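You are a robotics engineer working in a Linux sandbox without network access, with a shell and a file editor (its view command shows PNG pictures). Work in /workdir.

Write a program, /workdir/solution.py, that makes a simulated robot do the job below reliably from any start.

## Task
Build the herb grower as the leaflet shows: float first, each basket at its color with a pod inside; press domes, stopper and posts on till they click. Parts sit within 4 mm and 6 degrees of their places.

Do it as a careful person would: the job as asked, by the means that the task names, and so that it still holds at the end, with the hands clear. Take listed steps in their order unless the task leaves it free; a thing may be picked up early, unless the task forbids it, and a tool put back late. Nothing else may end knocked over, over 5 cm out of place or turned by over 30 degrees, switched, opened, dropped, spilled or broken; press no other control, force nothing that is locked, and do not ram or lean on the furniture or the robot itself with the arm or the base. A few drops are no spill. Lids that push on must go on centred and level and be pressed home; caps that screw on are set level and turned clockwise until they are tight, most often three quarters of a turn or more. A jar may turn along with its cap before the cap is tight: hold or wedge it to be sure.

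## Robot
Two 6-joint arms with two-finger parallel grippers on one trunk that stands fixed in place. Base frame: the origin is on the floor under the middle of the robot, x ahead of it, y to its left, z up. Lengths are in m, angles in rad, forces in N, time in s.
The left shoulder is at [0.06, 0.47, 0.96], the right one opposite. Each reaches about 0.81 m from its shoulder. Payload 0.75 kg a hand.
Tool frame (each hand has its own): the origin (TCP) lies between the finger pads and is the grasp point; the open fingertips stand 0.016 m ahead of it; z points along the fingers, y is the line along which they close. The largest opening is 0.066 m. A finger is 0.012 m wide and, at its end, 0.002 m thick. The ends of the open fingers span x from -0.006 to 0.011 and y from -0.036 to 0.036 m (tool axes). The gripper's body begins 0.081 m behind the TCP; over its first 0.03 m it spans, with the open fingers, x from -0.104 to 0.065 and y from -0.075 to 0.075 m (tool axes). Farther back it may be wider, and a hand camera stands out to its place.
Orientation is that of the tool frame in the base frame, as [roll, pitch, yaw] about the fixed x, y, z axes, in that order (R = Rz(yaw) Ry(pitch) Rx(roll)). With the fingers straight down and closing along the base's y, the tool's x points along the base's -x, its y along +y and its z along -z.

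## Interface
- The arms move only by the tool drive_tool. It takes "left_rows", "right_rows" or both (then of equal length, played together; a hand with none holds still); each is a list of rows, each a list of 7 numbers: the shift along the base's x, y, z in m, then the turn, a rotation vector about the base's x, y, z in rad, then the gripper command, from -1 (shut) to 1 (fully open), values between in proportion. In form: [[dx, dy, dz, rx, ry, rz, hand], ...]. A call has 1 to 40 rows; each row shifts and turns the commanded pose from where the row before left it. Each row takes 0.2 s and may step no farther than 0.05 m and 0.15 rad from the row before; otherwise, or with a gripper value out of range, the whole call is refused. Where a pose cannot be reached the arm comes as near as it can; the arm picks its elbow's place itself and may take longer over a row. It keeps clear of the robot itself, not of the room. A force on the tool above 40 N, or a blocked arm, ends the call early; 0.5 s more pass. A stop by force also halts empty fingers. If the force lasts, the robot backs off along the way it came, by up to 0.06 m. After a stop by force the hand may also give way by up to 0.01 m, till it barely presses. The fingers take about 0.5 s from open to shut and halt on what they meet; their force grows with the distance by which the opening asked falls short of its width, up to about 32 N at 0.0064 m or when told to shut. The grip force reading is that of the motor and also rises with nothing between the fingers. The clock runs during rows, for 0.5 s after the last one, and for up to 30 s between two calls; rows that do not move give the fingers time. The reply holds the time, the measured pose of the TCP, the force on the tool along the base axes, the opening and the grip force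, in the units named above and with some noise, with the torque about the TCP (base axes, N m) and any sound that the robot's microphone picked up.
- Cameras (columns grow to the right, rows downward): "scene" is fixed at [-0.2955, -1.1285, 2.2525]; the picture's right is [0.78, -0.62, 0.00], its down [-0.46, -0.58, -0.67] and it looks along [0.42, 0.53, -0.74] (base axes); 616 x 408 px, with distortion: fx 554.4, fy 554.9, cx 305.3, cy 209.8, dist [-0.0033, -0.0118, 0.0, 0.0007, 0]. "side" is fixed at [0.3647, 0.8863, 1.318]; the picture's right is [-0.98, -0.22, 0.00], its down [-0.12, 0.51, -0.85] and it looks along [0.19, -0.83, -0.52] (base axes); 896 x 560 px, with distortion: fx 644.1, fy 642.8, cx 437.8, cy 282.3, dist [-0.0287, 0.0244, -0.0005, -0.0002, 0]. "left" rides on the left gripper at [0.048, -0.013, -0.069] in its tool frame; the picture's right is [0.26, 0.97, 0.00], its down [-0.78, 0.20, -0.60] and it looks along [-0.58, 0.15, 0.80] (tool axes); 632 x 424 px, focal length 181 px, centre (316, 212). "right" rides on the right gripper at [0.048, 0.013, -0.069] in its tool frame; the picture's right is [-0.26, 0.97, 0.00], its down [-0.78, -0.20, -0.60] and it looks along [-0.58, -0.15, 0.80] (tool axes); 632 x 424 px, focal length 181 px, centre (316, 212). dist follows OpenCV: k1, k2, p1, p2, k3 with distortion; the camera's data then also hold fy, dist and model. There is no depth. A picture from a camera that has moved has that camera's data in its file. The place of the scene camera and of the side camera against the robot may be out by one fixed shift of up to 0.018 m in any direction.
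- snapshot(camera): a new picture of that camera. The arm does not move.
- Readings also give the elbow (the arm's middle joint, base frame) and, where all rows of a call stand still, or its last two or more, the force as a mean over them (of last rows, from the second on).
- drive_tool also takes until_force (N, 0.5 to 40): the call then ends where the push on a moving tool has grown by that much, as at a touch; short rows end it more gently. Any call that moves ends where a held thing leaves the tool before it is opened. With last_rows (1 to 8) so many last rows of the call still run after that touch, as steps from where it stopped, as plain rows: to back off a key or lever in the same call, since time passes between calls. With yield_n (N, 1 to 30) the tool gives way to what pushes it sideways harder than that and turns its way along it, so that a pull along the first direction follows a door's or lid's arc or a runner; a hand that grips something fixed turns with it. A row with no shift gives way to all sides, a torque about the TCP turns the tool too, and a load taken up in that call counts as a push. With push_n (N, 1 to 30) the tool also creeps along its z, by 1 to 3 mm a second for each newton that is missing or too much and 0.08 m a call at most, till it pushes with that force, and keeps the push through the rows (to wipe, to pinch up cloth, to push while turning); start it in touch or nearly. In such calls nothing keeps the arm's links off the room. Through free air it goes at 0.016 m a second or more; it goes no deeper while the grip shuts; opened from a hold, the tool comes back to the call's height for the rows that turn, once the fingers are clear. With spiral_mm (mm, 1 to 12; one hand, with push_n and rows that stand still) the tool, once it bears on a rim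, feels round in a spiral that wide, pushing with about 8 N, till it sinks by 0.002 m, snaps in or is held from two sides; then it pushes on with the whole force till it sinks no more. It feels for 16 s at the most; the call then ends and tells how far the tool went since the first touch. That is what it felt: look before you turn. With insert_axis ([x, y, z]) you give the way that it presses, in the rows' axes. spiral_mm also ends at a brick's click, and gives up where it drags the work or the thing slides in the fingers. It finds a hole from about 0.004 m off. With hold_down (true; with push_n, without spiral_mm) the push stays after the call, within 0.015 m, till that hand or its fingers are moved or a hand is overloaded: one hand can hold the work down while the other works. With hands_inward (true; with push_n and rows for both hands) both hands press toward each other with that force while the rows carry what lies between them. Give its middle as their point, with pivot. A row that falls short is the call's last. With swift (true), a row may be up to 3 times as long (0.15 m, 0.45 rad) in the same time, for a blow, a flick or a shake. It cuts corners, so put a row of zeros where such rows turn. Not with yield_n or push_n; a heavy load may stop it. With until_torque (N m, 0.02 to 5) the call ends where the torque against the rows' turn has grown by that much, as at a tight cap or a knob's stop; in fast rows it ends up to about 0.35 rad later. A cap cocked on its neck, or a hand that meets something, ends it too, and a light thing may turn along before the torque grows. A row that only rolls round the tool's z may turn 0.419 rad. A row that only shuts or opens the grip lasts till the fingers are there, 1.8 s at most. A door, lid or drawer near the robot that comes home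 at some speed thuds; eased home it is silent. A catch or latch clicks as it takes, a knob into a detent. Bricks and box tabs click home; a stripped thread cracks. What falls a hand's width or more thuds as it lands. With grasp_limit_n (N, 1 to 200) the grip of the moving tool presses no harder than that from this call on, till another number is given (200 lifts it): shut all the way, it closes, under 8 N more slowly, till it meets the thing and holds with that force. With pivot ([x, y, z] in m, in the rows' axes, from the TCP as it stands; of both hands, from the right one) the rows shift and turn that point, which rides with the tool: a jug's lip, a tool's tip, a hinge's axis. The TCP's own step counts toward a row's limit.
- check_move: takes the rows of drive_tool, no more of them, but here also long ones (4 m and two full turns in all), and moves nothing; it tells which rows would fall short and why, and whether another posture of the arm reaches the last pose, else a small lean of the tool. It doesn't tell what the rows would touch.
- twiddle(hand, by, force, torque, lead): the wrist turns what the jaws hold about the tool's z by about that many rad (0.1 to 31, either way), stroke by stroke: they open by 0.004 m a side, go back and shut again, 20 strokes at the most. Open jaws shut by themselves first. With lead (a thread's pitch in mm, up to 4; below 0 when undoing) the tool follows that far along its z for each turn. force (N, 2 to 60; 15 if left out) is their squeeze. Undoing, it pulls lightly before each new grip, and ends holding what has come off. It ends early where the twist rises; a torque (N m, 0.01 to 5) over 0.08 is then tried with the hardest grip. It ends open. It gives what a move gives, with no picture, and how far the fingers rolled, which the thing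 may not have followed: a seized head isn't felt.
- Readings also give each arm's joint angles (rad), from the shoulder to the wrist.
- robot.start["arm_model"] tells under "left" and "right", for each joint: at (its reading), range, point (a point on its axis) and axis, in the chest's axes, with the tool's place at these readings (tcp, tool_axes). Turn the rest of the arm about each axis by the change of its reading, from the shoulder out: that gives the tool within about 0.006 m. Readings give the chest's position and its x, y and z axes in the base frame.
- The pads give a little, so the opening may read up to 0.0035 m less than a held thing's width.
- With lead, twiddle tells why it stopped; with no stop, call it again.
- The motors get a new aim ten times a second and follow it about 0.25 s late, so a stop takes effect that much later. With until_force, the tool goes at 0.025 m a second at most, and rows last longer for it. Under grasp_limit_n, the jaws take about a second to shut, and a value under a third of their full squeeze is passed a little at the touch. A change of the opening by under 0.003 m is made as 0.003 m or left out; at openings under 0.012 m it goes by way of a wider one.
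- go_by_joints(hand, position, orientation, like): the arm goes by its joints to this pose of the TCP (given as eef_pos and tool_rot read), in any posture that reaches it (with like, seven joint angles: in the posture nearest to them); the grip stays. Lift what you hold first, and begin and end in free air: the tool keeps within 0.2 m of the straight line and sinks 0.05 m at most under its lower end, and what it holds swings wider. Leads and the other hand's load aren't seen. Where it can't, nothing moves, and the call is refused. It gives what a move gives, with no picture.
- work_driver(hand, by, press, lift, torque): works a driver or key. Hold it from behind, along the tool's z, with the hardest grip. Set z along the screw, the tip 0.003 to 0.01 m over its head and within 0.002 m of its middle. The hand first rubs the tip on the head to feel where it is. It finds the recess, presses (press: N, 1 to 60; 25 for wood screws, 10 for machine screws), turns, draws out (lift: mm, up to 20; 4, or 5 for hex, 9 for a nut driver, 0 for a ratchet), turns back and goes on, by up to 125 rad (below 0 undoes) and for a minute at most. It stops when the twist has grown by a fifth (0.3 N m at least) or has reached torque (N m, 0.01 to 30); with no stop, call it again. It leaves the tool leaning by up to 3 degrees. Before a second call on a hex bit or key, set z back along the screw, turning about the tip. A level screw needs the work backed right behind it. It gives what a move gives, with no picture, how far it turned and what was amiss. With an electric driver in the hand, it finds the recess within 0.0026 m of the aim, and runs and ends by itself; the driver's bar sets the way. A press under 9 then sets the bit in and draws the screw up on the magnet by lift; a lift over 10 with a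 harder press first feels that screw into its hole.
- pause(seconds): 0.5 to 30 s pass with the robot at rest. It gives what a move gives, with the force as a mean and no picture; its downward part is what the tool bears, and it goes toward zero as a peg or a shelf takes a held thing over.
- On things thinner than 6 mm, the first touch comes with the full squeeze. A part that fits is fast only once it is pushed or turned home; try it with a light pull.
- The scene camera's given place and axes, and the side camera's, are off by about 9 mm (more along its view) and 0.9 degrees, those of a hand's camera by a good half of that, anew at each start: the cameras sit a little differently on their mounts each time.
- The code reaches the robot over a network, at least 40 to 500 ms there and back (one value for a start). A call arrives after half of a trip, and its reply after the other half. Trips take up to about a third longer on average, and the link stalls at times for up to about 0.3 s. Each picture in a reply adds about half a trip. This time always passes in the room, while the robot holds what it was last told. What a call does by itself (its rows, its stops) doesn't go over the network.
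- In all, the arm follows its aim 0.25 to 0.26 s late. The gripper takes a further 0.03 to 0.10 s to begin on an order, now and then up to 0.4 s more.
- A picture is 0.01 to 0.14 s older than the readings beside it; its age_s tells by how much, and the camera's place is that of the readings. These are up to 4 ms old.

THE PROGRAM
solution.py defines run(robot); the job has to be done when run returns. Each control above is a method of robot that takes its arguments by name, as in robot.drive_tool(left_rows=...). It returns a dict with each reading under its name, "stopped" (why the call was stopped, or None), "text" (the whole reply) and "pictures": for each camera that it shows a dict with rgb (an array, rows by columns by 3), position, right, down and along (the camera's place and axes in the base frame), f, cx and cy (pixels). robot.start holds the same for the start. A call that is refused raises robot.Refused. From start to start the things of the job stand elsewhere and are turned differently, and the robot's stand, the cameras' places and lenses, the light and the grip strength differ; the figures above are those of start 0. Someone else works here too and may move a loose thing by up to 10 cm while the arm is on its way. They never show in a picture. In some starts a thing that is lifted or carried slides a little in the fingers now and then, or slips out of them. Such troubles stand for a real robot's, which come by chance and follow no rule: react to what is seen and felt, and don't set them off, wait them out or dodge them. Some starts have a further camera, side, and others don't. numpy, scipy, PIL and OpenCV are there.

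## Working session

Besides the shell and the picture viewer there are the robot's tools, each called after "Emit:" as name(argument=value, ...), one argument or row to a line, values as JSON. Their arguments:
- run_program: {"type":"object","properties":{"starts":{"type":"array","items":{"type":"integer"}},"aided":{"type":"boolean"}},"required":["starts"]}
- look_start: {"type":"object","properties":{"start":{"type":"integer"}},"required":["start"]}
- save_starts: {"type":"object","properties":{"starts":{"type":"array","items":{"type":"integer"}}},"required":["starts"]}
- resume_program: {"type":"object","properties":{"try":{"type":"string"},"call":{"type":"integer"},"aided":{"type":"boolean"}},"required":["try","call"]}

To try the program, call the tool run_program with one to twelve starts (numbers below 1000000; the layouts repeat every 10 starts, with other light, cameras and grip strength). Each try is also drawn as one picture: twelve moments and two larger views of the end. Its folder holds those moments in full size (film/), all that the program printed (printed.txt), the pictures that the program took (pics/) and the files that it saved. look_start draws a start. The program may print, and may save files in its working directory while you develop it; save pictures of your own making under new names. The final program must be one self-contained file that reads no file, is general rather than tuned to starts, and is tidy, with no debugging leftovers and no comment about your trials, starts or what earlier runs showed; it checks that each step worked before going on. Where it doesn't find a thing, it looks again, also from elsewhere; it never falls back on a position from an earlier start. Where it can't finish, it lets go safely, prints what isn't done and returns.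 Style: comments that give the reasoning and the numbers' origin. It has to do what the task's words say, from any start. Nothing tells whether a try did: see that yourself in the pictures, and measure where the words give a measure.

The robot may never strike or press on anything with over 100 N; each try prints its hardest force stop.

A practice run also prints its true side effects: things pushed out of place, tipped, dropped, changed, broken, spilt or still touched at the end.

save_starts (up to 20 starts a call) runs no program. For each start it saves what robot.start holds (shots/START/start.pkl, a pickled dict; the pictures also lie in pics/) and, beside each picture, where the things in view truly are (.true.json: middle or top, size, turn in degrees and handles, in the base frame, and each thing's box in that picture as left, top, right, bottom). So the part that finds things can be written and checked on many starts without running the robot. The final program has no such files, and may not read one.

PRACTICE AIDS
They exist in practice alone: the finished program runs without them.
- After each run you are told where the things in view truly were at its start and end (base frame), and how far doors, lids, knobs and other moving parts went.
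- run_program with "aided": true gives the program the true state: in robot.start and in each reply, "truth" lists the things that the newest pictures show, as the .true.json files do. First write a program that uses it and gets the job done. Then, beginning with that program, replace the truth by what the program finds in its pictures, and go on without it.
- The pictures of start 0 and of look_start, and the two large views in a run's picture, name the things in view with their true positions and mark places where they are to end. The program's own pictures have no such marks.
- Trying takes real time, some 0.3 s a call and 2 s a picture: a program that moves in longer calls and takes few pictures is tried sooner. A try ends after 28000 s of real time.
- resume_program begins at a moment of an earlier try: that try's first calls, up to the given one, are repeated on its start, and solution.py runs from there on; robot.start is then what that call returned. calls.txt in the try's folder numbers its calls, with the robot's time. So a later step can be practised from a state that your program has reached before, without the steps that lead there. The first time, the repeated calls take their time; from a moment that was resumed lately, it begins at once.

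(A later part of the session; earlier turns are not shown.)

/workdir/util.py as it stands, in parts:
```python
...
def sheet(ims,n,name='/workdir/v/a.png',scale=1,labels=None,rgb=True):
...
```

View /workdir/v/a.png

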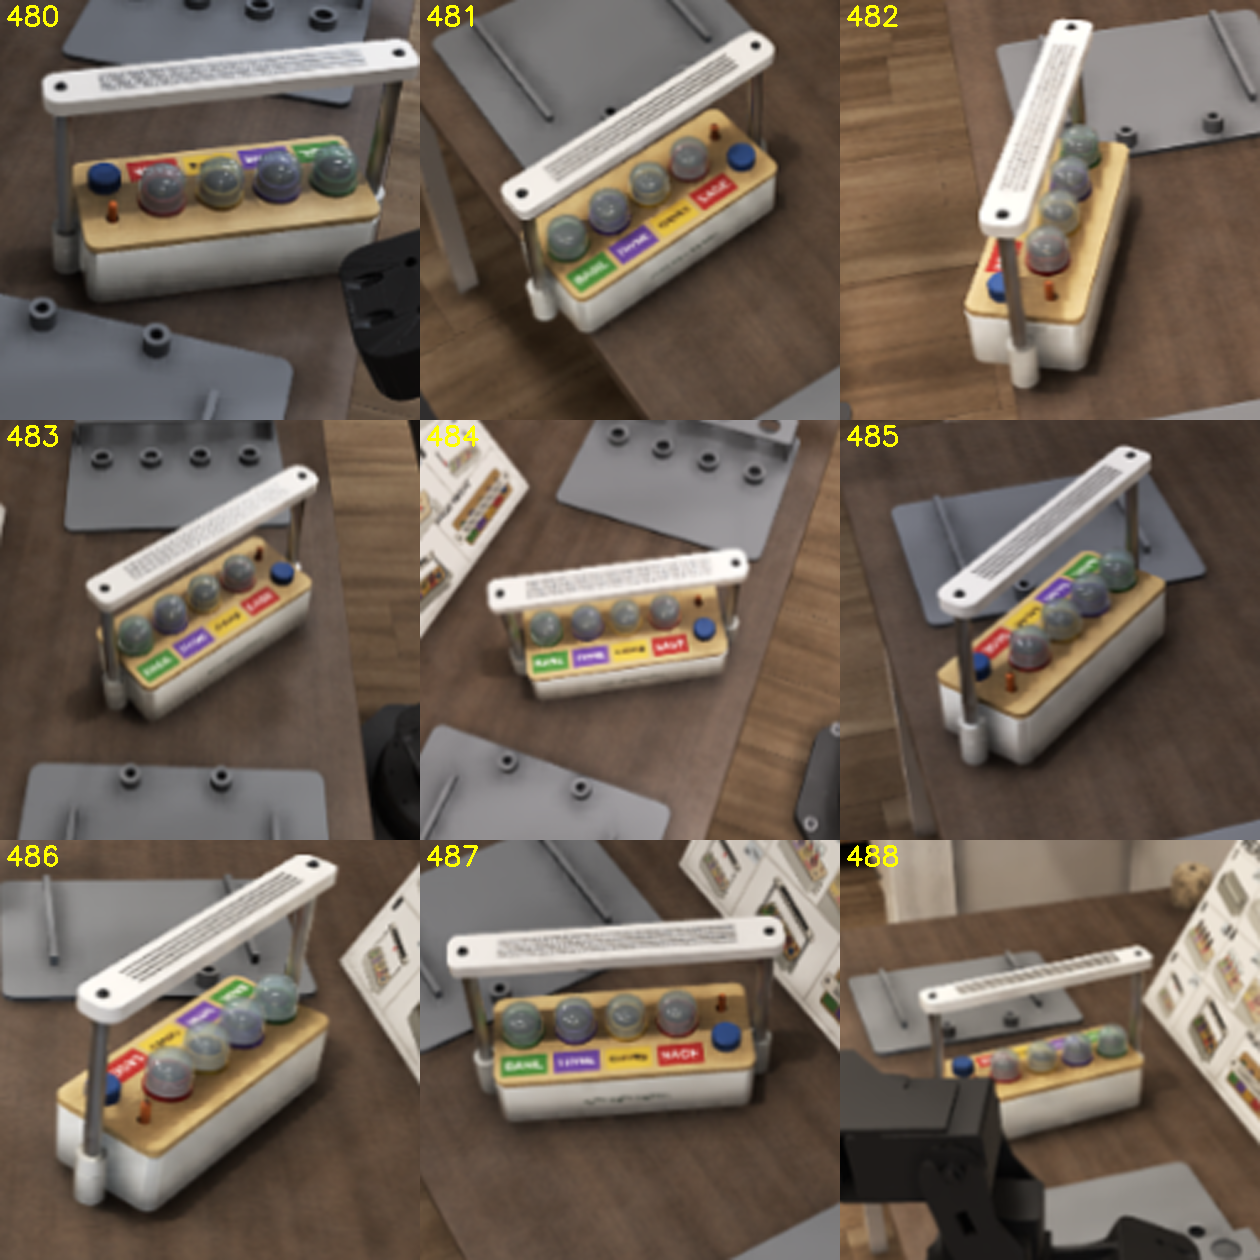

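View /workdir/v/b.png

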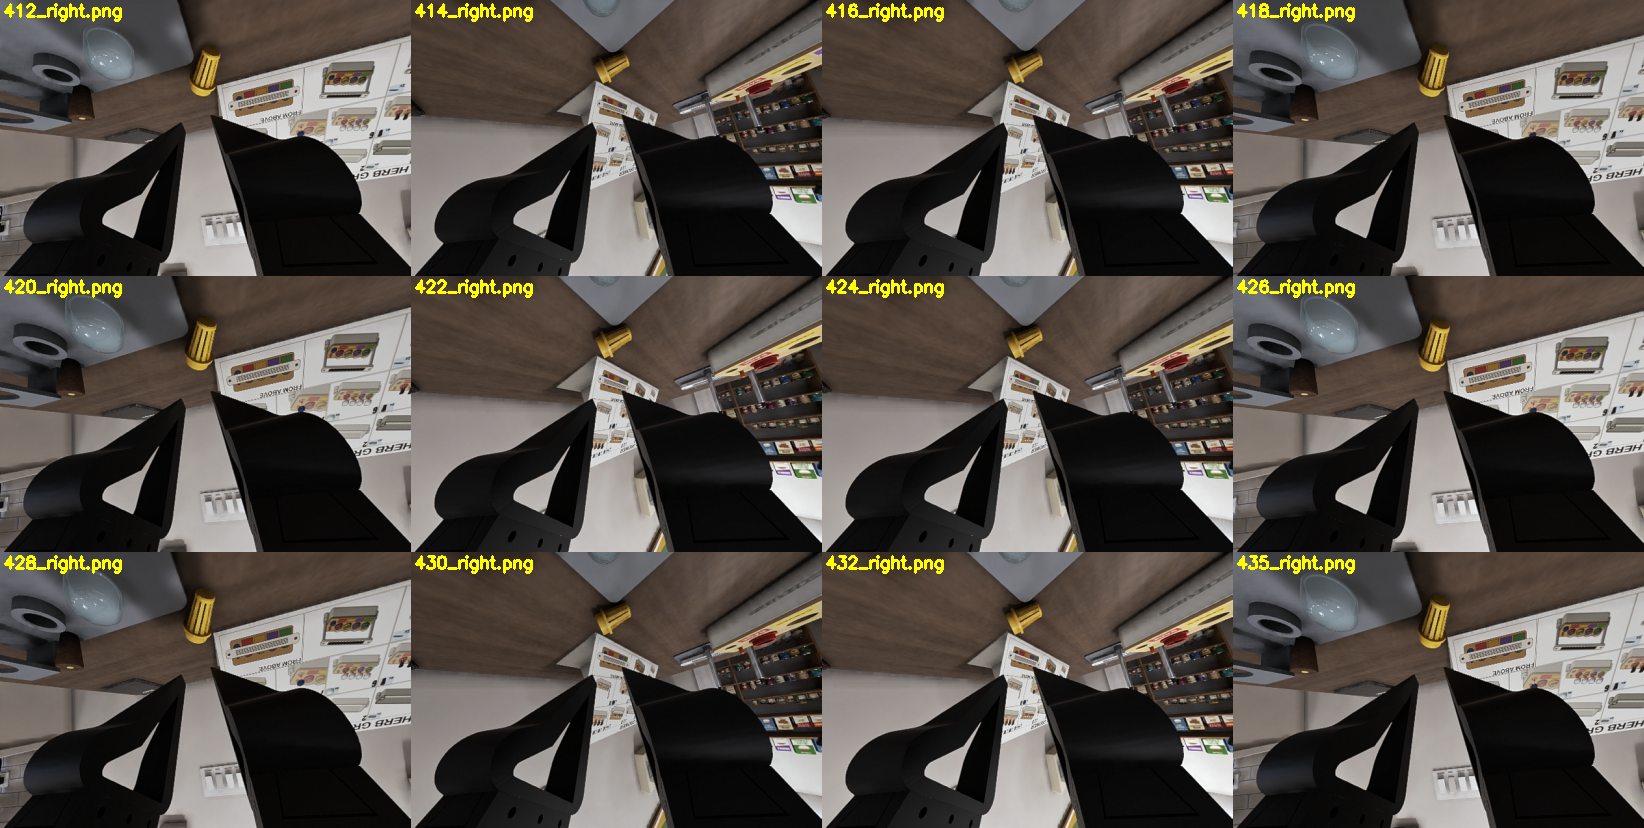

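```bash
cd /workdir && python - <<'E'
import cv2,util
N=(374,376,384,390,392,394,396,398)
util.sheet([cv2.imread(f'runs/028_start499/pics/{n}_right.png') for n in N],4,'v/b.png',0.65,list(N),rgb=False)
E
for d in runs/028_*; do echo -n "$(basename $d): "; grep -v -E "^[0-9]+ [0-9.]+ s (drive_tool|snapshot)$" $d/calls.txt | head -3 | tr '\n' ';'; echo; done; cmp solution.py runs/028_start499/solution.py && echo "solution.py is the tested file"; ls runs/028_start499/film
```

```text
028_start480: 
028_start481: 
028_start482: 
028_start483: 
028_start484: 
028_start485: 
028_start486: 
028_start487: 
028_start488: 
028_start499: 
solution.py is the tested file
00_0s.png
01_26s.png
02_52s.png
03_88s.png
04_156s.png
05_202s.png
06_261s.png
07_329s.png
08_425s.png
09_563s.png
10_711s.png
11_864s.png
```

View /workdir/v/b.png

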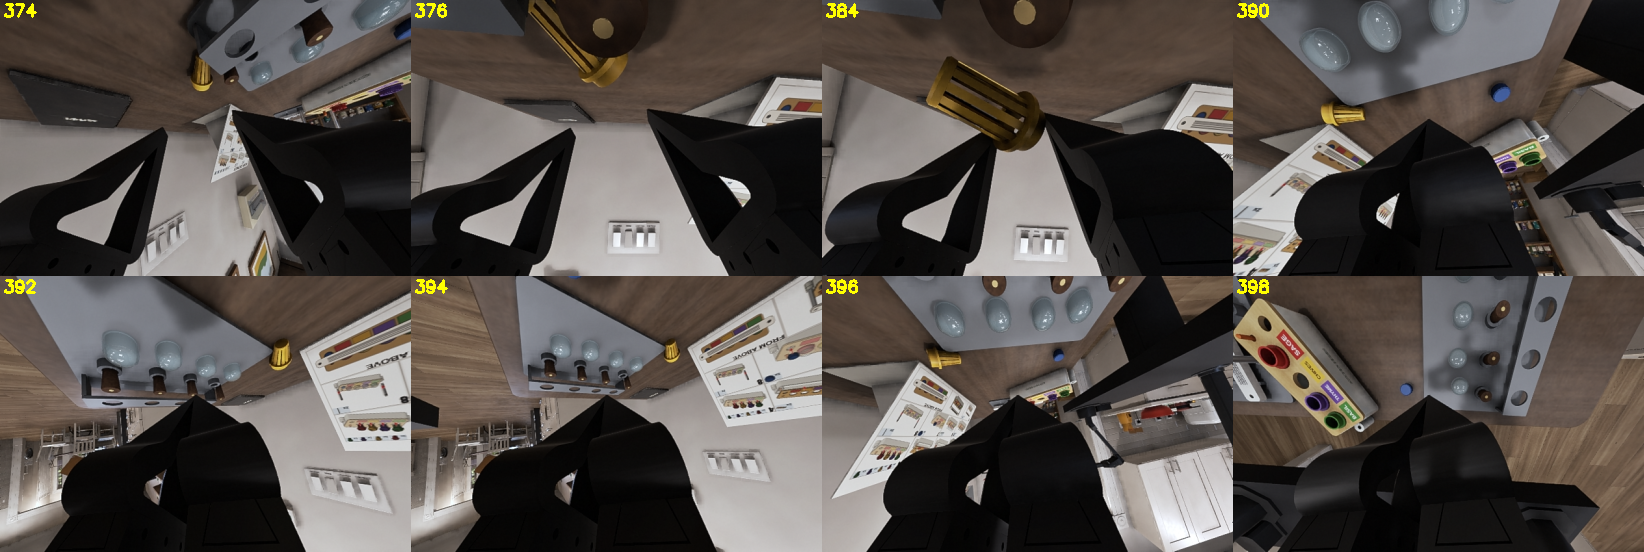

